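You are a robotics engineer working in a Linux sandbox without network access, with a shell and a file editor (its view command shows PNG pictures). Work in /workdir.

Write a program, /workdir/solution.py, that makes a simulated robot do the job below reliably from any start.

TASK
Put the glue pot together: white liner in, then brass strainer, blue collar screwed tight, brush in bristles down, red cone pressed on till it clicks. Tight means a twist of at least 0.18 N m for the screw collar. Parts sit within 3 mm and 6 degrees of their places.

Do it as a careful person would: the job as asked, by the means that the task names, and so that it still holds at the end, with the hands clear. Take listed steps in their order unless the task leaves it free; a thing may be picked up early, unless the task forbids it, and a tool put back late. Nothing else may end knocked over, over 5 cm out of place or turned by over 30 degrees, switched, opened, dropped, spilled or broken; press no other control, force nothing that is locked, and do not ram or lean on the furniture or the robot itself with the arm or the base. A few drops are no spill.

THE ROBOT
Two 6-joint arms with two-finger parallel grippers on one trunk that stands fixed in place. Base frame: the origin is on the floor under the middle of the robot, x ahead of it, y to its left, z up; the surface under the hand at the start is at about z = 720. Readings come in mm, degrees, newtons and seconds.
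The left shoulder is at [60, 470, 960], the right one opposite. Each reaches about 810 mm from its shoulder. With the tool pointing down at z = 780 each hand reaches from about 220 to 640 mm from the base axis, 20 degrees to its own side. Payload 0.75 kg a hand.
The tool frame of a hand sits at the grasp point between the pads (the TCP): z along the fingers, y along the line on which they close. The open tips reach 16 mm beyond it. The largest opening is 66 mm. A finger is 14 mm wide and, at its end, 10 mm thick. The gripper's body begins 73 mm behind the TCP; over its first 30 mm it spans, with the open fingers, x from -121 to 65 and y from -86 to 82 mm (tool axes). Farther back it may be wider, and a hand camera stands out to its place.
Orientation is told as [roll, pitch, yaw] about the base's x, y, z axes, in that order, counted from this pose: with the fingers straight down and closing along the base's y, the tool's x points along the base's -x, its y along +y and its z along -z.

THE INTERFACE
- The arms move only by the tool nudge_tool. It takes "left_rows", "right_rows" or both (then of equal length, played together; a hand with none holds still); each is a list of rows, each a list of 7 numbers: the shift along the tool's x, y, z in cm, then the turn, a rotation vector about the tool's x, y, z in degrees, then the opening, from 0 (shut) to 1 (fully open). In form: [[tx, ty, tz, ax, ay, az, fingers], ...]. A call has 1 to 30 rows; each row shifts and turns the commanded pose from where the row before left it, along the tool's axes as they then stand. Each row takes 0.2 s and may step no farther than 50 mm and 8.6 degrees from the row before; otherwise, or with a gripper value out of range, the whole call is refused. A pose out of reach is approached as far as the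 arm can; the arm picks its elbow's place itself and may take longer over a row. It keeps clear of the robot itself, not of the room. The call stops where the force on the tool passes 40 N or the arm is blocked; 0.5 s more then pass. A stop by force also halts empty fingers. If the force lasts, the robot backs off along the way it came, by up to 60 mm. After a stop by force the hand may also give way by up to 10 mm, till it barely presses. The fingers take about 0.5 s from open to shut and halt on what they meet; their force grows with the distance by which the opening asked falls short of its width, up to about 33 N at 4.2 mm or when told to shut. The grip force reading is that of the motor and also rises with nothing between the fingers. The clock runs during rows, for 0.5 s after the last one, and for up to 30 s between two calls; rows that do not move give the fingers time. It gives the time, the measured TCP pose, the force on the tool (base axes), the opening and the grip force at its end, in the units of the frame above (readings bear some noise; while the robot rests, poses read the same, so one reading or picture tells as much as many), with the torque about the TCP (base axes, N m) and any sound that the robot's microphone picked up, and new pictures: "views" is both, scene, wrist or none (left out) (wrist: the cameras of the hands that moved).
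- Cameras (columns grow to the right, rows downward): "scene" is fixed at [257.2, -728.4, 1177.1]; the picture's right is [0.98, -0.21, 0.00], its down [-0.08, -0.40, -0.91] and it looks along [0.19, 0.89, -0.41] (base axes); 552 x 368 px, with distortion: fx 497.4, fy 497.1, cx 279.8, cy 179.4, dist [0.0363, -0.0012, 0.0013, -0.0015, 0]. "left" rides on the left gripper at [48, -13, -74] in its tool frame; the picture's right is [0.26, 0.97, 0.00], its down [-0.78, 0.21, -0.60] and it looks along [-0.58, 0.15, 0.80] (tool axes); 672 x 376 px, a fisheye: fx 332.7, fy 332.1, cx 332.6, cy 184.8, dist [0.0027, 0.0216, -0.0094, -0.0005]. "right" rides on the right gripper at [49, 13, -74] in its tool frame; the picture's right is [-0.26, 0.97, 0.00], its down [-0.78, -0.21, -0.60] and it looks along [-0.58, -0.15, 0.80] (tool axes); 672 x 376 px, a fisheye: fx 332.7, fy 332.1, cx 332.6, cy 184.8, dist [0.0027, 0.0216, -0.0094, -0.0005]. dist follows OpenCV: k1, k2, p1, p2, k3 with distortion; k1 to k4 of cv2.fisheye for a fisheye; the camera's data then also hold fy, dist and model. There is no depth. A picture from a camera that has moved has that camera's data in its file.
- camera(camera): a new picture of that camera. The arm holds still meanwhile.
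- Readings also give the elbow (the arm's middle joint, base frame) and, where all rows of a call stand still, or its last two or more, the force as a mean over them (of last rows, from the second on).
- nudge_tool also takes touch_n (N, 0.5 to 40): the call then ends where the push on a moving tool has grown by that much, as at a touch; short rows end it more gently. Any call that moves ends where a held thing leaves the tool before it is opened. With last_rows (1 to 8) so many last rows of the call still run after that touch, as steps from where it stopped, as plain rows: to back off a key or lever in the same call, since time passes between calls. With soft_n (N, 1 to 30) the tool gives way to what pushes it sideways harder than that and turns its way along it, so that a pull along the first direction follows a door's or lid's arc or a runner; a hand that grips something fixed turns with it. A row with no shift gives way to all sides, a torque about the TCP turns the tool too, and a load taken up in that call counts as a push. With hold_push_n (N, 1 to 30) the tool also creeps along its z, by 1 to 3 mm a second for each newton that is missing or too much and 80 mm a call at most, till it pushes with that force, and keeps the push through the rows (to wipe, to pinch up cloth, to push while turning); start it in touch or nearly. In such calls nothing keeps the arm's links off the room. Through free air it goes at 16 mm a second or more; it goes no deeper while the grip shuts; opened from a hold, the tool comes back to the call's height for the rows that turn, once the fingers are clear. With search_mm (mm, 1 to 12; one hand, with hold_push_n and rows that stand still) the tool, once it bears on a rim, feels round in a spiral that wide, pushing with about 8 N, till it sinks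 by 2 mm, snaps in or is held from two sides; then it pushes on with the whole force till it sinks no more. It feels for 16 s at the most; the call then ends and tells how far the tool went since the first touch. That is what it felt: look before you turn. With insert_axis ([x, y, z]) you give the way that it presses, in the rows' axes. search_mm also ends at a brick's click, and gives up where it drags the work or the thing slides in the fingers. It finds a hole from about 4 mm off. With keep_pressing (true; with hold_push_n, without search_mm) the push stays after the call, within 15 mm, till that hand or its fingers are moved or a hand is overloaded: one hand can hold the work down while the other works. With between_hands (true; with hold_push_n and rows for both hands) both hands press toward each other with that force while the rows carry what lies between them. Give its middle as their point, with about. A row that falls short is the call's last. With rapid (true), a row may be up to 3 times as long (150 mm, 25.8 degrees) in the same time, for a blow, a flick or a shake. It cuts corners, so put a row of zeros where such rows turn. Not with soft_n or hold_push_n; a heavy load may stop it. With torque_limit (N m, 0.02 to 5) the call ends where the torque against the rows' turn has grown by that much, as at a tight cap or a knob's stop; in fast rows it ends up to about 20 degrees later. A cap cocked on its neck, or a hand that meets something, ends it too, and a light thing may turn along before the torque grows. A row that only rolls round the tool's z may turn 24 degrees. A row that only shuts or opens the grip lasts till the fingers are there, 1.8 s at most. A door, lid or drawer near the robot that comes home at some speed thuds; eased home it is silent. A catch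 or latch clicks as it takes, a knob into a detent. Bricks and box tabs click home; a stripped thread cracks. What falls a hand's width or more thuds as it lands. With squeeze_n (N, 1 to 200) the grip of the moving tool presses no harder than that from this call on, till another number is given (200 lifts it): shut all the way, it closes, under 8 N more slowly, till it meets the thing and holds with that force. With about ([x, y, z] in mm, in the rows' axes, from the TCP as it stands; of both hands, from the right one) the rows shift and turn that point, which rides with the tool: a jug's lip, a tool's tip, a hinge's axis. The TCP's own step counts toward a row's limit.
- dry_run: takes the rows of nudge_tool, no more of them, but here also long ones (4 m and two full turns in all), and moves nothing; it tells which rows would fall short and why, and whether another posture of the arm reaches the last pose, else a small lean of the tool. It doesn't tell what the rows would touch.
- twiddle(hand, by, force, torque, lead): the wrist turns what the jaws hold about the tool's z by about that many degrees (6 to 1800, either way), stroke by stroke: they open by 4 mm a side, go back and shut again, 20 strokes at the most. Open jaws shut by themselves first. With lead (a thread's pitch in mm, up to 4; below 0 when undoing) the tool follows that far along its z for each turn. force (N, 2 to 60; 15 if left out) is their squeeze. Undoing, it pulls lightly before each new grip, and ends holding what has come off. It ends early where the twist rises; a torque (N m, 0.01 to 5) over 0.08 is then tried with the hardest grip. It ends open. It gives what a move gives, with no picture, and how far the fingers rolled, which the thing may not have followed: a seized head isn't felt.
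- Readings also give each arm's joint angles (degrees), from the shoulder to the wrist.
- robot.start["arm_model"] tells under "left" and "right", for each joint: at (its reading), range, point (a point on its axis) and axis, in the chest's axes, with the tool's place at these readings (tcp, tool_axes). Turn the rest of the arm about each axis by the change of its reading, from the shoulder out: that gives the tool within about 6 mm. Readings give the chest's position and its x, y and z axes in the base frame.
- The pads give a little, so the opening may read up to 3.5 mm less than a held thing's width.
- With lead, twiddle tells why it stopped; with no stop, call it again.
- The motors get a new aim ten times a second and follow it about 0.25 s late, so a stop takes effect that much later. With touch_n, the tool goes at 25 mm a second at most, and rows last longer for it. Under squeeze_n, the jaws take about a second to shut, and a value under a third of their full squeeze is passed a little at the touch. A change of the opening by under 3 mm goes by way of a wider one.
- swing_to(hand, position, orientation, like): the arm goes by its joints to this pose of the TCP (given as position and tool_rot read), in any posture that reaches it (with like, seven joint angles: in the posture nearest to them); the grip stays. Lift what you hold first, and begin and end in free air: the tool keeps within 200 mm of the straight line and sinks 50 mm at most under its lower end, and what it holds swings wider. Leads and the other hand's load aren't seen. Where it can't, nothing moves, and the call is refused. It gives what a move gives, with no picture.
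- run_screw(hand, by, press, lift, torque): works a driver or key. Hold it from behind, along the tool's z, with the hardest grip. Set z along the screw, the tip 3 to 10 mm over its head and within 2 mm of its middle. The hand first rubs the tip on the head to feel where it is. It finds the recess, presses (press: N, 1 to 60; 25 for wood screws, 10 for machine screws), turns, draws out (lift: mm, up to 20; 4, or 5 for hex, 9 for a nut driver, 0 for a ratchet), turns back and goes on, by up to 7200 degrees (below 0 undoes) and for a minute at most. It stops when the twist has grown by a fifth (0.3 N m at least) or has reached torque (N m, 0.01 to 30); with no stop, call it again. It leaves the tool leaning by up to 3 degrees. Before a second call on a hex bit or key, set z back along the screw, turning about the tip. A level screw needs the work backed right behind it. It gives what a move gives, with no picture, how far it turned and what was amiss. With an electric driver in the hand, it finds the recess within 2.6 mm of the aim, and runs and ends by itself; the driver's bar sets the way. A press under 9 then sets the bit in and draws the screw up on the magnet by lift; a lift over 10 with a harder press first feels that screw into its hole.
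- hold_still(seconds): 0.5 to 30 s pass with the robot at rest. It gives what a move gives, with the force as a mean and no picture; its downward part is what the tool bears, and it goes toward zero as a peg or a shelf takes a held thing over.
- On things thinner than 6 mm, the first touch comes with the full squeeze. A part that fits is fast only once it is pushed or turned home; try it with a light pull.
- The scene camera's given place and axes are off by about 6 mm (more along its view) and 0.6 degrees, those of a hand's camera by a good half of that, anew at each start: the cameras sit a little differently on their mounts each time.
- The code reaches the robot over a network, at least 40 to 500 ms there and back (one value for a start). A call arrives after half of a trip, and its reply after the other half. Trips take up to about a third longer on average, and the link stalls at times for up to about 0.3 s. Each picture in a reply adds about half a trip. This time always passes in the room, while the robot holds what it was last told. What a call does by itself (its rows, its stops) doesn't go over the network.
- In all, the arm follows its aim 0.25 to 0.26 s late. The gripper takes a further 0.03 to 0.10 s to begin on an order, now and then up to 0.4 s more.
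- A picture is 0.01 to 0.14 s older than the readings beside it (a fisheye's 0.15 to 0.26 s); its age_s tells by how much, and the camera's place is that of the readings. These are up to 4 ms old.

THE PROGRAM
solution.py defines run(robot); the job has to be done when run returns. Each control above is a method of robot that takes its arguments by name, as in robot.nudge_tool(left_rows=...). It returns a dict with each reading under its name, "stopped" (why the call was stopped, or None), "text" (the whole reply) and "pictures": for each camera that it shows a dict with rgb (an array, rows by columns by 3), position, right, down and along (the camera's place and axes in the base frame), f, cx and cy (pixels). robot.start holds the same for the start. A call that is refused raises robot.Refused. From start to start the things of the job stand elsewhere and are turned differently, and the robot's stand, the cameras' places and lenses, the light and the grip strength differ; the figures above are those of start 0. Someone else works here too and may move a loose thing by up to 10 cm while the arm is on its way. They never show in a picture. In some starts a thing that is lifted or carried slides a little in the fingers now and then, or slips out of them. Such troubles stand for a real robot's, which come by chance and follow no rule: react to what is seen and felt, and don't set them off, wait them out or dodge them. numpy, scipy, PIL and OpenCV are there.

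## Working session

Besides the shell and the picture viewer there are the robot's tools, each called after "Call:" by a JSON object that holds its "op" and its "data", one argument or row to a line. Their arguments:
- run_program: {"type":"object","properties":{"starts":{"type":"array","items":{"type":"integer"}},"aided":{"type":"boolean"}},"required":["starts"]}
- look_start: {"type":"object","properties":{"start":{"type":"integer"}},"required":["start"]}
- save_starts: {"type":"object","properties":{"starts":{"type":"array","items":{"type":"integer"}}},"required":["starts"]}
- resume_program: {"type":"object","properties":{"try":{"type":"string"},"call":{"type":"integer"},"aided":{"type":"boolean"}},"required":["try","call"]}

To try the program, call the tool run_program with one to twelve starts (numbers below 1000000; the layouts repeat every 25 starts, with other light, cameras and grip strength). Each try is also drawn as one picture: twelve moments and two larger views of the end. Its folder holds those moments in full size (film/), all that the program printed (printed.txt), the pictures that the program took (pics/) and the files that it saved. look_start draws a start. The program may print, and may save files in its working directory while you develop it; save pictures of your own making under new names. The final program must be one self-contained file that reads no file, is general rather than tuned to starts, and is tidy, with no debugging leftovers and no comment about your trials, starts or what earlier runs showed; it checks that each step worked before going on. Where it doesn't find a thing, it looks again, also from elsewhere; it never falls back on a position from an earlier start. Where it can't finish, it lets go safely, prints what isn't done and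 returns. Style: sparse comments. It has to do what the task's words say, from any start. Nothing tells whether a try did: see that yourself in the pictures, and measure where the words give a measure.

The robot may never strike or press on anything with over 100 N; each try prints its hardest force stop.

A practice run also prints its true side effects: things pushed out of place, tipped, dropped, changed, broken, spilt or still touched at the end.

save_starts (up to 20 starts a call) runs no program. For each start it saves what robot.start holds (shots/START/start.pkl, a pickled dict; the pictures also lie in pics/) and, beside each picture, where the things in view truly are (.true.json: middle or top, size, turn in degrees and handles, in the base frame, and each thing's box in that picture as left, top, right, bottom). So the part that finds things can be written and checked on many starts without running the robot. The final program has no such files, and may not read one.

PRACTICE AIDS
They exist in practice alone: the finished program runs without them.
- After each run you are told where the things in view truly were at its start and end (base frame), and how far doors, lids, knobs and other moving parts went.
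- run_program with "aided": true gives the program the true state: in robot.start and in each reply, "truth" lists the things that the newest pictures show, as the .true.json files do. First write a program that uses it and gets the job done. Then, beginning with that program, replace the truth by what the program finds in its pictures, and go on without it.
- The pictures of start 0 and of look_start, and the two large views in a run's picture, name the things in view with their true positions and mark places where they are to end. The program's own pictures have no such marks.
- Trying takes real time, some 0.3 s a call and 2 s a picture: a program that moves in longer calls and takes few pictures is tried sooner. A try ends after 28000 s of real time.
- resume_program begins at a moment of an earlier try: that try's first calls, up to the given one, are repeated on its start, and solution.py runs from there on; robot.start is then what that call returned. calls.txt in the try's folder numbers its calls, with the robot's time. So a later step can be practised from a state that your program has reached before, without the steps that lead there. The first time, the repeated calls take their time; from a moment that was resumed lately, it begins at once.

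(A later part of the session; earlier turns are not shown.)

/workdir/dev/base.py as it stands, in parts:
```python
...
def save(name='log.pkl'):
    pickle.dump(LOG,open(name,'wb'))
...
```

View /workdir/t212.png

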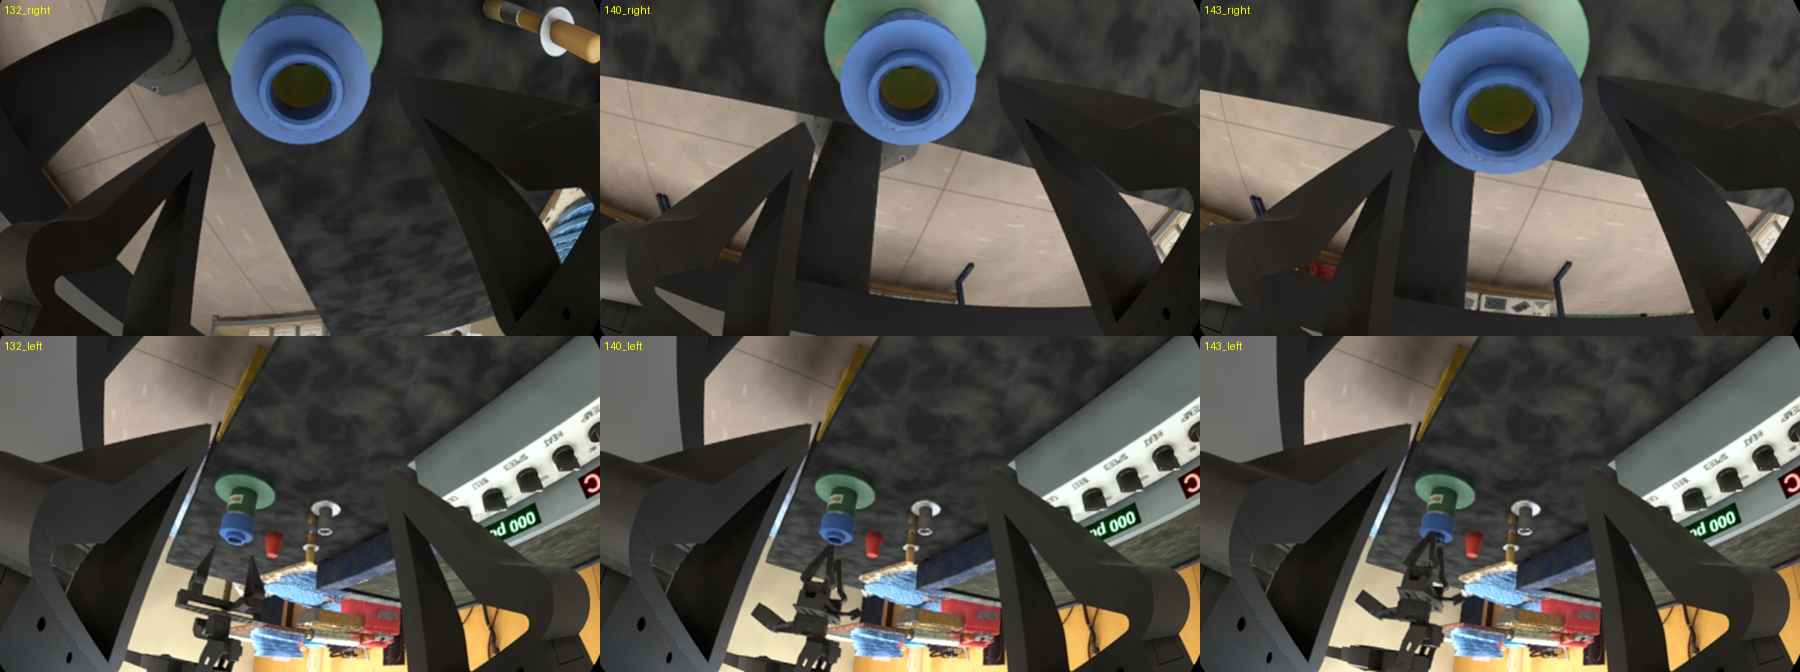

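Call:
{"op": "run_program", "data": {
  "starts": [216,217,218,219,220,221,222,223,224,225,226,227]
}}

```text
start 216: the program ran to its end; ended at 566 s after 213 calls; force stops 0; side effects: none; picture: runs/051_start216/film.png
truly, at the start (base frame, mm): glue pot middle [478.0, 52.0, 759.0], turned -86.0 degrees; liner middle [503.0, 260.0, 755.0], turned -13.0 degrees; strainer middle [584.0, -108.0, 755.0], turned -2.0 degrees; pot brush middle [595.0, 178.0, 777.0], turned 124.0 degrees; screw collar middle [393.0, -68.0, 740.0], turned -121.0 degrees; cone cap middle [518.0, -180.0, 748.0], turned -10.0 degrees; brush holder middle [592.0, 40.0, 749.0], turned -90.0 degrees
truly, at the end (base frame, mm): glue pot middle [469.0, 57.0, 759.0], turned -85.0 degrees; screw collar middle [469.0, 57.0, 810.0], turned -131.0 degrees; cone cap middle [469.0, 57.0, 849.0], turned 94.0 degrees; belt switch middle [682.0, 362.0, 831.0], turned to -45.0 degrees (shut -45.0, open 45.0); belt speed dial middle [682.0, 419.0, 831.0], turned to -45.0 degrees (shut -45.0, open 45.0); gluer switch middle [682.0, 305.0, 831.0], turned to -45.0 degrees (shut -45.0, open 45.0); heater switch middle [682.0, 476.0, 831.0], turned to -45.0 degrees (shut -45.0, open 45.0); temperature dial middle [682.0, 533.0, 831.0], turned to 0.0 degrees (shut -45.0, open 45.0)
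truly, parts that move: gluer switch turns from -45 (shut) to 45 (open) degrees: -45 at the start, -45 to -45 on the way, -45 at the end; belt switch turns from -45 (shut) to 45 (open) degrees: -45 at the start, -45 to -45 on the way, -45 at the end; belt speed dial turns from -45 (shut) to 45 (open) degrees: -45 at the start, -45 to -45 on the way, -45 at the end; heater switch turns from -45 (shut) to 45 (open) degrees: -45 at the start, -45 to -45 on the way, -45 at the end; temperature dial turns from -45 (shut) to 45 (open) degrees: 0 at the start, 0 to 0 on the way, 0 at the end
The glue pot is put together.

start 217: the program ran to its end; ended at 538 s after 187 calls; force stops 0; side effects: none; picture: runs/051_start217/film.png
truly, at the start (base frame, mm): glue pot middle [404.0, 51.0, 759.0], turned 147.0 degrees; liner middle [541.0, 159.0, 755.0], turned 2.0 degrees; strainer middle [479.0, 231.0, 755.0], turned 173.0 degrees; pot brush middle [483.0, -95.0, 777.0], turned 174.0 degrees; screw collar middle [378.0, -185.0, 740.0], turned 40.0 degrees; cone cap middle [529.0, -167.0, 748.0], turned 60.0 degrees; gluer switch middle [632.0, 305.0, 831.0], turned to -45.0 degrees (shut -45.0, open 45.0); brush holder middle [542.0, 40.0, 749.0], turned -90.0 degrees; belt switch middle [632.0, 362.0, 831.0], turned to -45.0 degrees (shut -45.0, open 45.0); belt speed dial middle [632.0, 419.0, 831.0], turned to -45.0 degrees (shut -45.0, open 45.0); heater switch middle [632.0, 476.0, 831.0], turned to -45.0 degrees (shut -45.0, open 45.0)
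truly, at the end (base frame, mm): glue pot middle [405.0, 50.0, 759.0], turned 147.0 degrees; screw collar middle [405.0, 50.0, 810.0], turned -158.0 degrees; cone cap middle [405.0, 50.0, 849.0], turned 108.0 degrees; belt switch middle [632.0, 362.0, 831.0], turned to -45.0 degrees (shut -45.0, open 45.0); belt speed dial middle [632.0, 419.0, 831.0], turned to -45.0 degrees (shut -45.0, open 45.0); gluer switch middle [632.0, 305.0, 831.0], turned to -45.0 degrees (shut -45.0, open 45.0); heater switch middle [632.0, 476.0, 831.0], turned to -45.0 degrees (shut -45.0, open 45.0); temperature dial middle [632.0, 533.0, 831.0], turned to 0.0 degrees (shut -45.0, open 45.0)
truly, parts that move: gluer switch turns from -45 (shut) to 45 (open) degrees: -45 at the start, -45 to -45 on the way, -45 at the end; belt switch turns from -45 (shut) to 45 (open) degrees: -45 at the start, -45 to -45 on the way, -45 at the end; belt speed dial turns from -45 (shut) to 45 (open) degrees: -45 at the start, -45 to -45 on the way, -45 at the end; heater switch turns from -45 (shut) to 45 (open) degrees: -45 at the start, -45 to -45 on the way, -45 at the end; temperature dial turns from -45 (shut) to 45 (open) degrees: 0 at the start, 0 to 0 on the way, 0 at the end
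The glue pot is put together.

start 218: the program ran to its end; ended at 603 s after 222 calls; force stops 0; side effects: none; picture: runs/051_start218/film.png
truly, at the start (base frame, mm): glue pot middle [544.0, -97.0, 759.0], turned -109.0 degrees; liner middle [530.0, 134.0, 755.0], turned -128.0 degrees; strainer middle [410.0, 9.0, 755.0], turned -63.0 degrees; pot brush middle [353.0, 91.0, 777.0], turned 51.0 degrees; screw collar middle [433.0, 181.0, 740.0], turned 146.0 degrees; cone cap middle [413.0, -143.0, 748.0], turned -103.0 degrees; brush holder middle [542.0, 40.0, 749.0], turned -90.0 degrees; gluer switch middle [632.0, 305.0, 831.0], turned to -45.0 degrees (shut -45.0, open 45.0); belt switch middle [632.0, 362.0, 831.0], turned to -45.0 degrees (shut -45.0, open 45.0)
truly, at the end (base frame, mm): glue pot middle [523.0, -122.0, 759.0], turned -110.0 degrees; screw collar middle [523.0, -122.0, 810.0], turned -5.0 degrees; cone cap middle [523.0, -122.0, 849.0], turned -123.0 degrees; belt switch middle [632.0, 362.0, 831.0], turned to -45.0 degrees (shut -45.0, open 45.0); belt speed dial middle [632.0, 419.0, 831.0], turned to -45.0 degrees (shut -45.0, open 45.0); gluer switch middle [632.0, 305.0, 831.0], turned to -45.0 degrees (shut -45.0, open 45.0); heater switch middle [632.0, 476.0, 831.0], turned to -45.0 degrees (shut -45.0, open 45.0); temperature dial middle [632.0, 533.0, 831.0], turned to 0.0 degrees (shut -45.0, open 45.0)
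truly, parts that move: gluer switch turns from -45 (shut) to 45 (open) degrees: -45 at the start, -45 to -45 on the way, -45 at the end; belt switch turns from -45 (shut) to 45 (open) degrees: -45 at the start, -45 to -45 on the way, -45 at the end; belt speed dial turns from -45 (shut) to 45 (open) degrees: -45 at the start, -45 to -45 on the way, -45 at the end; heater switch turns from -45 (shut) to 45 (open) degrees: -45 at the start, -45 to -45 on the way, -45 at the end; temperature dial turns from -45 (shut) to 45 (open) degrees: 0 at the start, 0 to 0 on the way, 0 at the end
The glue pot is put together.

start 219: the program ran to its end; ended at 583 s after 198 calls; force stops 0; side effects: none; picture: runs/051_start219/film.png
truly, at the start (base frame, mm): glue pot middle [497.0, -56.0, 759.0], turned -83.0 degrees; liner middle [491.0, 95.0, 755.0], turned -174.0 degrees; strainer middle [537.0, 187.0, 755.0], turned 119.0 degrees; pot brush middle [641.0, -119.0, 777.0], turned -94.0 degrees; screw collar middle [522.0, -190.0, 740.0], turned -61.0 degrees; cone cap middle [630.0, -266.0, 748.0], turned -70.0 degrees; brush holder middle [642.0, -60.0, 749.0], turned -90.0 degrees
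truly, at the end (base frame, mm): glue pot middle [486.0, -61.0, 759.0], turned -86.0 degrees; screw collar middle [486.0, -61.0, 810.0], turned -90.0 degrees; cone cap middle [486.0, -61.0, 849.0], turned -49.0 degrees; heater switch middle [732.0, 376.0, 831.0], turned to -45.0 degrees (shut -45.0, open 45.0); belt speed dial middle [732.0, 319.0, 831.0], turned to -45.0 degrees (shut -45.0, open 45.0); temperature dial middle [732.0, 433.0, 831.0], turned to 0.0 degrees (shut -45.0, open 45.0); belt switch middle [732.0, 262.0, 831.0], turned to -45.0 degrees (shut -45.0, open 45.0); gluer switch middle [732.0, 205.0, 831.0], turned to -45.0 degrees (shut -45.0, open 45.0)
truly, parts that move: gluer switch turns from -45 (shut) to 45 (open) degrees: -45 at the start, -45 to -45 on the way, -45 at the end; belt switch turns from -45 (shut) to 45 (open) degrees: -45 at the start, -45 to -45 on the way, -45 at the end; belt speed dial turns from -45 (shut) to 45 (open) degrees: -45 at the start, -45 to -45 on the way, -45 at the end; heater switch turns from -45 (shut) to 45 (open) degrees: -45 at the start, -45 to -45 on the way, -45 at the end; temperature dial turns from -45 (shut) to 45 (open) degrees: 0 at the start, 0 to 0 on the way, 0 at the end
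With the liner: the liner has moved.
The glue pot is put together.

start 220: the program ran to its end; ended at 557 s after 198 calls; force stops 0; side effects: none; picture: runs/051_start220/film.png
truly, at the start (base frame, mm): glue pot middle [370.0, 140.0, 759.0], turned -90.0 degrees; liner middle [377.0, 294.0, 755.0], turned 59.0 degrees; strainer middle [367.0, 379.0, 755.0], turned 37.0 degrees; pot brush middle [351.0, -74.0, 777.0], turned -73.0 degrees; screw collar middle [328.0, 19.0, 740.0], turned -18.0 degrees; cone cap middle [498.0, -3.0, 748.0], turned -39.0 degrees; belt switch middle [582.0, 462.0, 831.0], turned to -45.0 degrees (shut -45.0, open 45.0); belt speed dial middle [582.0, 519.0, 831.0], turned to -45.0 degrees (shut -45.0, open 45.0); gluer switch middle [582.0, 405.0, 831.0], turned to -45.0 degrees (shut -45.0, open 45.0); heater switch middle [582.0, 576.0, 831.0], turned to -45.0 degrees (shut -45.0, open 45.0); temperature dial middle [582.0, 633.0, 831.0], turned to 0.0 degrees (shut -45.0, open 45.0); brush holder middle [492.0, 140.0, 749.0], turned -90.0 degrees
truly, at the end (base frame, mm): glue pot middle [370.0, 139.0, 759.0], turned -90.0 degrees; screw collar middle [370.0, 139.0, 810.0], turned 44.0 degrees; cone cap middle [370.0, 139.0, 849.0], turned -38.0 degrees; belt switch middle [582.0, 462.0, 831.0], turned to -45.0 degrees (shut -45.0, open 45.0); gluer switch middle [582.0, 405.0, 831.0], turned to -45.0 degrees (shut -45.0, open 45.0); belt speed dial middle [582.0, 519.0, 831.0], turned to -45.0 degrees (shut -45.0, open 45.0); heater switch middle [582.0, 576.0, 831.0], turned to -45.0 degrees (shut -45.0, open 45.0); brush holder middle [492.0, 140.0, 749.0], turned -90.0 degrees
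truly, parts that move: belt switch turns from -45 (shut) to 45 (open) degrees: -45 at the start, -45 to -45 on the way, -45 at the end; belt speed dial turns from -45 (shut) to 45 (open) degrees: -45 at the start, -45 to -45 on the way, -45 at the end; gluer switch turns from -45 (shut) to 45 (open) degrees: -45 at the start, -45 to -45 on the way, -45 at the end; heater switch turns from -45 (shut) to 45 (open) degrees: -45 at the start, -45 to -45 on the way, -45 at the end; temperature dial turns from -45 (shut) to 45 (open) degrees: 0 at the start, 0 to 0 on the way, 0 at the end
The glue pot is put together.

start 221: the program ran to its end; ended at 544 s after 203 calls; force stops 0; side effects: none; picture: runs/051_start221/film.png
truly, at the start (base frame, mm): glue pot middle [424.0, 27.0, 759.0], turned -89.0 degrees; liner middle [481.0, 216.0, 755.0], turned 94.0 degrees; strainer middle [366.0, 173.0, 755.0], turned -37.0 degrees; pot brush middle [528.0, -188.0, 777.0], turned 155.0 degrees; screw collar middle [395.0, -172.0, 740.0], turned -162.0 degrees; cone cap middle [538.0, 95.0, 748.0], turned -110.0 degrees; brush holder middle [542.0, -10.0, 749.0], turned -90.0 degrees
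truly, at the end (base frame, mm): glue pot middle [425.0, 26.0, 759.0], turned -90.0 degrees; screw collar middle [425.0, 26.0, 810.0], turned -162.0 degrees; cone cap middle [425.0, 26.0, 849.0], turned -99.0 degrees; belt speed dial middle [632.0, 369.0, 831.0], turned to -45.0 degrees (shut -45.0, open 45.0); heater switch middle [632.0, 426.0, 831.0], turned to -45.0 degrees (shut -45.0, open 45.0); belt switch middle [632.0, 312.0, 831.0], turned to -45.0 degrees (shut -45.0, open 45.0); temperature dial middle [632.0, 483.0, 831.0], turned to 0.0 degrees (shut -45.0, open 45.0); gluer switch middle [632.0, 255.0, 831.0], turned to -45.0 degrees (shut -45.0, open 45.0)
truly, parts that move: temperature dial turns from -45 (shut) to 45 (open) degrees: 0 at the start, 0 to 0 on the way, 0 at the end; belt switch turns from -45 (shut) to 45 (open) degrees: -45 at the start, -45 to -45 on the way, -45 at the end; gluer switch turns from -45 (shut) to 45 (open) degrees: -45 at the start, -45 to -45 on the way, -45 at the end; belt speed dial turns from -45 (shut) to 45 (open) degrees: -45 at the start, -45 to -45 on the way, -45 at the end; heater switch turns from -45 (shut) to 45 (open) degrees: -45 at the start, -45 to -45 on the way, -45 at the end
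The glue pot is put together.

start 222: the program ran to its end; ended at 495 s after 180 calls; force stops 0; side effects: none; picture: runs/051_start222/film.png
truly, at the start (base frame, mm): glue pot middle [383.0, 62.0, 759.0], turned -87.0 degrees; liner middle [341.0, 206.0, 755.0], turned -20.0 degrees; strainer middle [469.0, 296.0, 755.0], turned -73.0 degrees; pot brush middle [307.0, -46.0, 777.0], turned -176.0 degrees; screw collar middle [375.0, -101.0, 740.0], turned 179.0 degrees; cone cap middle [430.0, 178.0, 748.0], turned 120.0 degrees; brush holder middle [492.0, 90.0, 749.0], turned -90.0 degrees; gluer switch middle [582.0, 355.0, 831.0], turned to -45.0 degrees (shut -45.0, open 45.0); belt switch middle [582.0, 412.0, 831.0], turned to -45.0 degrees (shut -45.0, open 45.0); belt speed dial middle [582.0, 469.0, 831.0], turned to -45.0 degrees (shut -45.0, open 45.0); heater switch middle [582.0, 526.0, 831.0], turned to -45.0 degrees (shut -45.0, open 45.0)
truly, at the end (base frame, mm): glue pot middle [384.0, 62.0, 759.0], turned -88.0 degrees; screw collar middle [384.0, 62.0, 810.0], turned 143.0 degrees; cone cap middle [384.0, 62.0, 849.0], turned 40.0 degrees; gluer switch middle [582.0, 355.0, 831.0], turned to -45.0 degrees (shut -45.0, open 45.0); belt switch middle [582.0, 412.0, 831.0], turned to -45.0 degrees (shut -45.0, open 45.0); belt speed dial middle [582.0, 469.0, 831.0], turned to -45.0 degrees (shut -45.0, open 45.0); heater switch middle [582.0, 526.0, 831.0], turned to -45.0 degrees (shut -45.0, open 45.0); temperature dial middle [582.0, 583.0, 831.0], turned to 0.0 degrees (shut -45.0, open 45.0); brush holder middle [492.0, 90.0, 749.0], turned -90.0 degrees
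truly, parts that move: gluer switch turns from -45 (shut) to 45 (open) degrees: -45 at the start, -45 to -45 on the way, -45 at the end; belt switch turns from -45 (shut) to 45 (open) degrees: -45 at the start, -45 to -45 on the way, -45 at the end; belt speed dial turns from -45 (shut) to 45 (open) degrees: -45 at the start, -45 to -45 on the way, -45 at the end; heater switch turns from -45 (shut) to 45 (open) degrees: -45 at the start, -45 to -45 on the way, -45 at the end; temperature dial turns from -45 (shut) to 45 (open) degrees: 0 at the start, 0 to 0 on the way, 0 at the end
The glue pot is put together.

start 223: the program ran to its end; ended at 496 s after 185 calls; force stops 0; side effects: none; picture: runs/051_start223/film.png
truly, at the start (base frame, mm): glue pot middle [362.0, -104.0, 759.0], turned 4.0 degrees; liner middle [306.0, 129.0, 755.0], turned 140.0 degrees; strainer middle [429.0, 44.0, 755.0], turned -106.0 degrees; pot brush middle [470.0, -278.0, 777.0], turned -54.0 degrees; screw collar middle [341.0, -264.0, 740.0], turned -38.0 degrees; cone cap middle [473.0, -186.0, 748.0], turned 178.0 degrees; brush holder middle [492.0, -60.0, 749.0], turned -90.0 degrees; gluer switch middle [582.0, 205.0, 831.0], turned to -45.0 degrees (shut -45.0, open 45.0); size 41 right insole middle [757.0, -447.0, 753.0]; size 41 right insole middle [751.0, -463.0, 754.0]; size 41 right insole middle [767.0, -430.0, 751.0]; size 41 right insole middle [775.0, -413.0, 747.0]; size 41 right insole middle [755.0, -479.0, 756.0]; belt switch middle [582.0, 262.0, 831.0], turned to -45.0 degrees (shut -45.0, open 45.0); size 41 right insole middle [784.0, -395.0, 740.0]
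truly, at the end (base frame, mm): glue pot middle [363.0, -103.0, 759.0], turned 4.0 degrees; screw collar middle [363.0, -103.0, 810.0], turned -36.0 degrees; cone cap middle [363.0, -103.0, 849.0], turned -143.0 degrees; heater switch middle [582.0, 376.0, 831.0], turned to -45.0 degrees (shut -45.0, open 45.0); belt speed dial middle [582.0, 319.0, 831.0], turned to -45.0 degrees (shut -45.0, open 45.0); temperature dial middle [582.0, 433.0, 831.0], turned to 0.0 degrees (shut -45.0, open 45.0); belt switch middle [582.0, 262.0, 831.0], turned to -45.0 degrees (shut -45.0, open 45.0); gluer switch middle [582.0, 205.0, 831.0], turned to -45.0 degrees (shut -45.0, open 45.0); brush holder middle [492.0, -60.0, 749.0], turned -90.0 degrees
truly, parts that move: gluer switch turns from -45 (shut) to 45 (open) degrees: -45 at the start, -45 to -45 on the way, -45 at the end; belt switch turns from -45 (shut) to 45 (open) degrees: -45 at the start, -45 to -45 on the way, -45 at the end; belt speed dial turns from -45 (shut) to 45 (open) degrees: -45 at the start, -45 to -45 on the way, -45 at the end; heater switch turns from -45 (shut) to 45 (open) degrees: -45 at the start, -45 to -45 on the way, -45 at the end; temperature dial turns from -45 (shut) to 45 (open) degrees: 0 at the start, 0 to 0 on the way, 0 at the end
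With the liner: the liner has moved.
The glue pot is put together.

start 224: the program ran to its end; ended at 512 s after 180 calls; force stops 0; side effects: none; picture: runs/051_start224/film.png
truly, at the start (base frame, mm): glue pot middle [465.0, -72.0, 759.0], turned -85.0 degrees; liner middle [494.0, 154.0, 755.0], turned 82.0 degrees; strainer middle [517.0, 51.0, 755.0], turned -72.0 degrees; pot brush middle [590.0, 113.0, 777.0], turned -55.0 degrees; screw collar middle [425.0, 54.0, 740.0], turned 10.0 degrees; cone cap middle [432.0, -181.0, 748.0], turned 7.0 degrees; brush holder middle [592.0, -60.0, 749.0], turned -90.0 degrees
truly, at the end (base frame, mm): glue pot middle [466.0, -72.0, 759.0], turned -85.0 degrees; screw collar middle [466.0, -72.0, 810.0], turned -23.0 degrees; cone cap middle [466.0, -72.0, 849.0], turned 7.0 degrees; heater switch middle [682.0, 376.0, 831.0], turned to -45.0 degrees (shut -45.0, open 45.0); belt speed dial middle [682.0, 319.0, 831.0], turned to -45.0 degrees (shut -45.0, open 45.0); temperature dial middle [682.0, 433.0, 831.0], turned to 0.0 degrees (shut -45.0, open 45.0); belt switch middle [682.0, 262.0, 831.0], turned to -45.0 degrees (shut -45.0, open 45.0); gluer switch middle [682.0, 205.0, 831.0], turned to -45.0 degrees (shut -45.0, open 45.0)
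truly, parts that move: belt speed dial turns from -45 (shut) to 45 (open) degrees: -45 at the start, -45 to -45 on the way, -45 at the end; belt switch turns from -45 (shut) to 45 (open) degrees: -45 at the start, -45 to -45 on the way, -45 at the end; heater switch turns from -45 (shut) to 45 (open) degrees: -45 at the start, -45 to -45 on the way, -45 at the end; gluer switch turns from -45 (shut) to 45 (open) degrees: -45 at the start, -45 to -45 on the way, -45 at the end; temperature dial turns from -45 (shut) to 45 (open) degrees: 0 at the start, 0 to 0 on the way, 0 at the end
With the liner: the liner has moved.
The glue pot is put together.

start 225: the program ran to its end; ended at 612 s after 187 calls; force stops 0; side effects: none; picture: runs/051_start225/film.png
truly, at the start (base frame, mm): glue pot middle [457.0, -91.0, 759.0], turned -86.0 degrees; liner middle [526.0, 185.0, 755.0], turned -6.0 degrees; strainer middle [539.0, 60.0, 755.0], turned -27.0 degrees; pot brush middle [414.0, 47.0, 777.0], turned 87.0 degrees; screw collar middle [444.0, -239.0, 740.0], turned 71.0 degrees; cone cap middle [533.0, -221.0, 748.0], turned 46.0 degrees; brush holder middle [592.0, -60.0, 749.0], turned -90.0 degrees; gluer switch middle [682.0, 205.0, 831.0], turned to -45.0 degrees (shut -45.0, open 45.0); belt switch middle [682.0, 262.0, 831.0], turned to -45.0 degrees (shut -45.0, open 45.0); belt speed dial middle [682.0, 319.0, 831.0], turned to -45.0 degrees (shut -45.0, open 45.0)
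truly, at the end (base frame, mm): glue pot middle [457.0, -91.0, 759.0], turned -87.0 degrees; screw collar middle [457.0, -91.0, 810.0], turned 72.0 degrees; cone cap middle [457.0, -91.0, 849.0], turned 145.0 degrees; heater switch middle [682.0, 376.0, 831.0], turned to -45.0 degrees (shut -45.0, open 45.0); belt speed dial middle [682.0, 319.0, 831.0], turned to -45.0 degrees (shut -45.0, open 45.0); temperature dial middle [682.0, 433.0, 831.0], turned to 0.0 degrees (shut -45.0, open 45.0); belt switch middle [682.0, 262.0, 831.0], turned to -45.0 degrees (shut -45.0, open 45.0); gluer switch middle [682.0, 205.0, 831.0], turned to -45.0 degrees (shut -45.0, open 45.0)
truly, parts that move: gluer switch turns from -45 (shut) to 45 (open) degrees: -45 at the start, -45 to -45 on the way, -45 at the end; belt switch turns from -45 (shut) to 45 (open) degrees: -45 at the start, -45 to -45 on the way, -45 at the end; belt speed dial turns from -45 (shut) to 45 (open) degrees: -45 at the start, -45 to -45 on the way, -45 at the end; heater switch turns from -45 (shut) to 45 (open) degrees: -45 at the start, -45 to -45 on the way, -45 at the end; temperature dial turns from -45 (shut) to 45 (open) degrees: 0 at the start, 0 to 0 on the way, 0 at the end
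With the cone: the cone has moved.
The glue pot is put together.

start 226: the program ran to its end; ended at 533 s after 185 calls; force stops 0; side effects: none; picture: runs/051_start226/film.png
truly, at the start (base frame, mm): glue pot middle [359.0, 35.0, 759.0], turned -81.0 degrees; liner middle [495.0, 143.0, 755.0], turned -8.0 degrees; strainer middle [436.0, 223.0, 755.0], turned -126.0 degrees; pot brush middle [329.0, -109.0, 777.0], turned -15.0 degrees; screw collar middle [492.0, -49.0, 740.0], turned -70.0 degrees; cone cap middle [403.0, -137.0, 748.0], turned -76.0 degrees; belt switch middle [582.0, 362.0, 831.0], turned to -45.0 degrees (shut -45.0, open 45.0); gluer switch middle [582.0, 305.0, 831.0], turned to -45.0 degrees (shut -45.0, open 45.0); belt speed dial middle [582.0, 419.0, 831.0], turned to -45.0 degrees (shut -45.0, open 45.0); heater switch middle [582.0, 476.0, 831.0], turned to -45.0 degrees (shut -45.0, open 45.0); brush holder middle [492.0, 40.0, 749.0], turned -90.0 degrees
truly, at the end (base frame, mm): glue pot middle [360.0, 34.0, 759.0], turned -81.0 degrees; screw collar middle [360.0, 34.0, 810.0], turned -57.0 degrees; cone cap middle [360.0, 34.0, 849.0], turned -65.0 degrees; belt switch middle [582.0, 362.0, 831.0], turned to -45.0 degrees (shut -45.0, open 45.0); belt speed dial middle [582.0, 419.0, 831.0], turned to -45.0 degrees (shut -45.0, open 45.0); gluer switch middle [582.0, 305.0, 831.0], turned to -45.0 degrees (shut -45.0, open 45.0); heater switch middle [582.0, 476.0, 831.0], turned to -45.0 degrees (shut -45.0, open 45.0); temperature dial middle [582.0, 533.0, 831.0], turned to 0.0 degrees (shut -45.0, open 45.0); brush holder middle [492.0, 40.0, 749.0], turned -90.0 degrees
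truly, parts that move: belt switch turns from -45 (shut) to 45 (open) degrees: -45 at the start, -45 to -45 on the way, -45 at the end; gluer switch turns from -45 (shut) to 45 (open) degrees: -45 at the start, -45 to -45 on the way, -45 at the end; belt speed dial turns from -45 (shut) to 45 (open) degrees: -45 at the start, -45 to -45 on the way, -45 at the end; heater switch turns from -45 (shut) to 45 (open) degrees: -45 at the start, -45 to -45 on the way, -45 at the end; temperature dial turns from -45 (shut) to 45 (open) degrees: 0 at the start, 0 to 0 on the way, 0 at the end
The glue pot is put together.

start 227: the program ran to its end; ended at 547 s after 182 calls; force stops 0; side effects: none; picture: runs/051_start227/film.png
truly, at the start (base frame, mm): glue pot middle [405.0, 96.0, 759.0], turned -83.0 degrees; liner middle [423.0, 252.0, 755.0], turned -162.0 degrees; strainer middle [554.0, 238.0, 755.0], turned 107.0 degrees; pot brush middle [557.0, -102.0, 777.0], turned 17.0 degrees; screw collar middle [464.0, -112.0, 740.0], turned 29.0 degrees; cone cap middle [456.0, -12.0, 748.0], turned 99.0 degrees; gluer switch middle [632.0, 355.0, 831.0], turned to -45.0 degrees (shut -45.0, open 45.0); belt switch middle [632.0, 412.0, 831.0], turned to -45.0 degrees (shut -45.0, open 45.0); brush holder middle [542.0, 90.0, 749.0], turned -90.0 degrees; belt speed dial middle [632.0, 469.0, 831.0], turned to -45.0 degrees (shut -45.0, open 45.0); heater switch middle [632.0, 526.0, 831.0], turned to -45.0 degrees (shut -45.0, open 45.0); temperature dial middle [632.0, 583.0, 831.0], turned to 0.0 degrees (shut -45.0, open 45.0)
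truly, at the end (base frame, mm): glue pot middle [406.0, 95.0, 759.0], turned -83.0 degrees; screw collar middle [406.0, 95.0, 810.0], turned 71.0 degrees; cone cap middle [406.0, 95.0, 849.0], turned 81.0 degrees; belt switch middle [632.0, 412.0, 831.0], turned to -45.0 degrees (shut -45.0, open 45.0); gluer switch middle [632.0, 355.0, 831.0], turned to -45.0 degrees (shut -45.0, open 45.0); belt speed dial middle [632.0, 469.0, 831.0], turned to -45.0 degrees (shut -45.0, open 45.0); heater switch middle [632.0, 526.0, 831.0], turned to -45.0 degrees (shut -45.0, open 45.0); temperature dial middle [632.0, 583.0, 831.0], turned to 0.0 degrees (shut -45.0, open 45.0); brush holder middle [542.0, 90.0, 749.0], turned -90.0 degrees
truly, parts that move: gluer switch turns from -45 (shut) to 45 (open) degrees: -45 at the start, -45 to -45 on the way, -45 at the end; belt switch turns from -45 (shut) to 45 (open) degrees: -45 at the start, -45 to -45 on the way, -45 at the end; belt speed dial turns from -45 (shut) to 45 (open) degrees: -45 at the start, -45 to -45 on the way, -45 at the end; heater switch turns from -45 (shut) to 45 (open) degrees: -45 at the start, -45 to -45 on the way, -45 at the end; temperature dial turns from -45 (shut) to 45 (open) degrees: 0 at the start, 0 to 0 on the way, 0 at the end
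The glue pot is put together.
```

```bash
cd /workdir && python3 -c "
from PIL import Image, ImageDraw
import glob
W,H=460,307
m=Image.new('RGB',(W*4,H*3))
for i,s in enumerate(range(216,228)):
    f=sorted(glob.glob(f'runs/051_start{s}/film/*.png'))[-1]
    im=Image.open(f).convert('RGB').resize((W,H)); ImageDraw.Draw(im).text((4,4),str(s),fill='yellow')
    m.paste(im,(i%4*W,i//4*H))
m.save('ends_051.png')
"; md5sum solution.py runs/049_start192/solution.py runs/051_start227/solution.py; cat runs/049_start*/printed.txt runs/050_start*/printed.txt runs/051_start*/printed.txt | sort | uniq -c; grep -l "has moved" runs/049_start*/printed.txt runs/05[01]_start*/printed.txt | wc -l
```

```text
003c56ca7f40ab54d3db570fdd56c400  solution.py
003c56ca7f40ab54d3db570fdd56c400  runs/049_start192/solution.py
003c56ca7f40ab54d3db570fdd56c400  runs/051_start227/solution.py
     36 The glue pot is put together.
      1 With the collar: something is in the way of the right hand.
      1 With the collar: the collar has moved.
      1 With the collar: the collar has swung in the fingers.
      3 With the cone: the cone has moved.
      7 With the liner: the liner has moved.
      1 With the strainer: stopped in row 10 (left hand): the held thing left the tool; the commanded pose is now the measured one.
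      1 With the strainer: the strainer has moved.
11
```

View /workdir/ends_051.png

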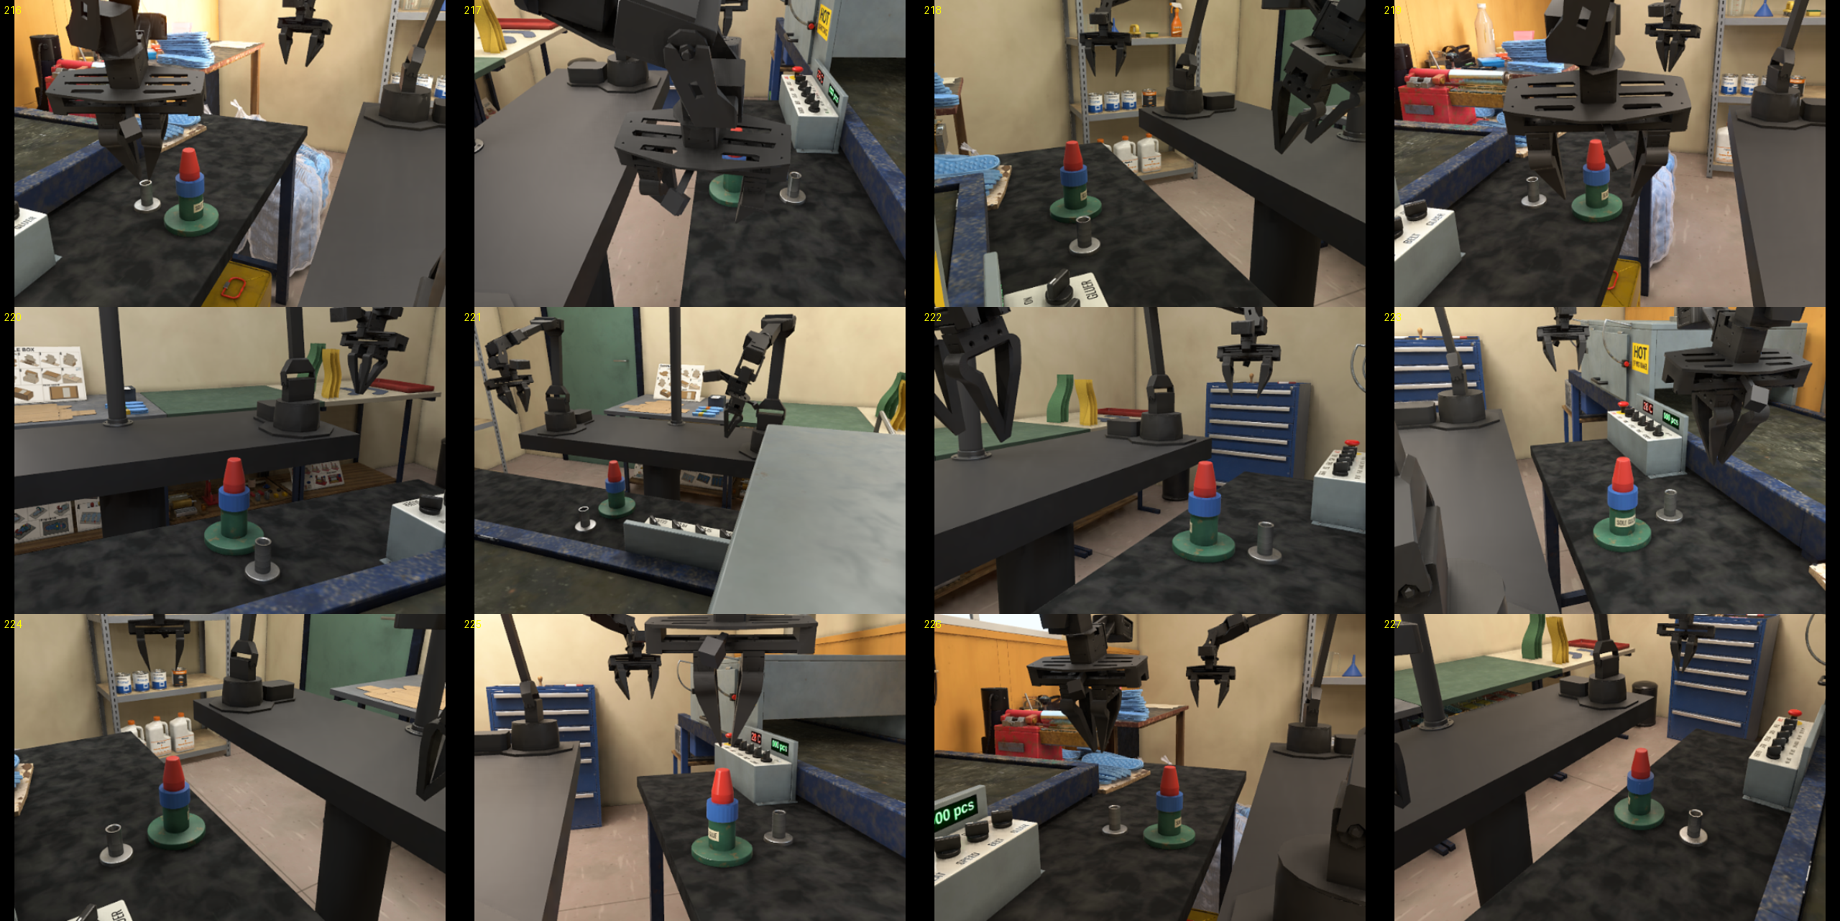

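View /workdir/runs/051_start217/film.png

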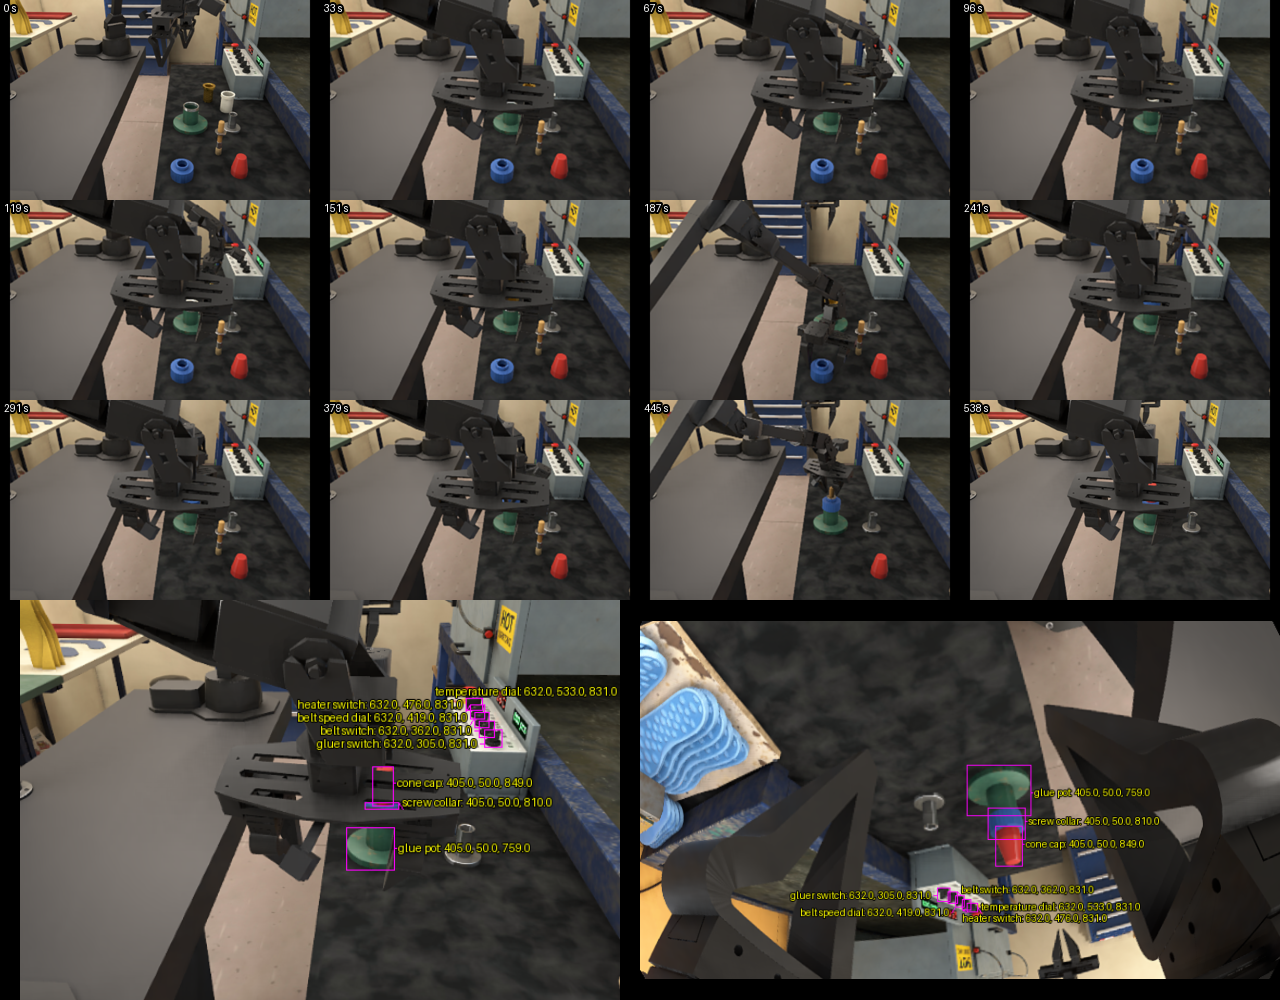

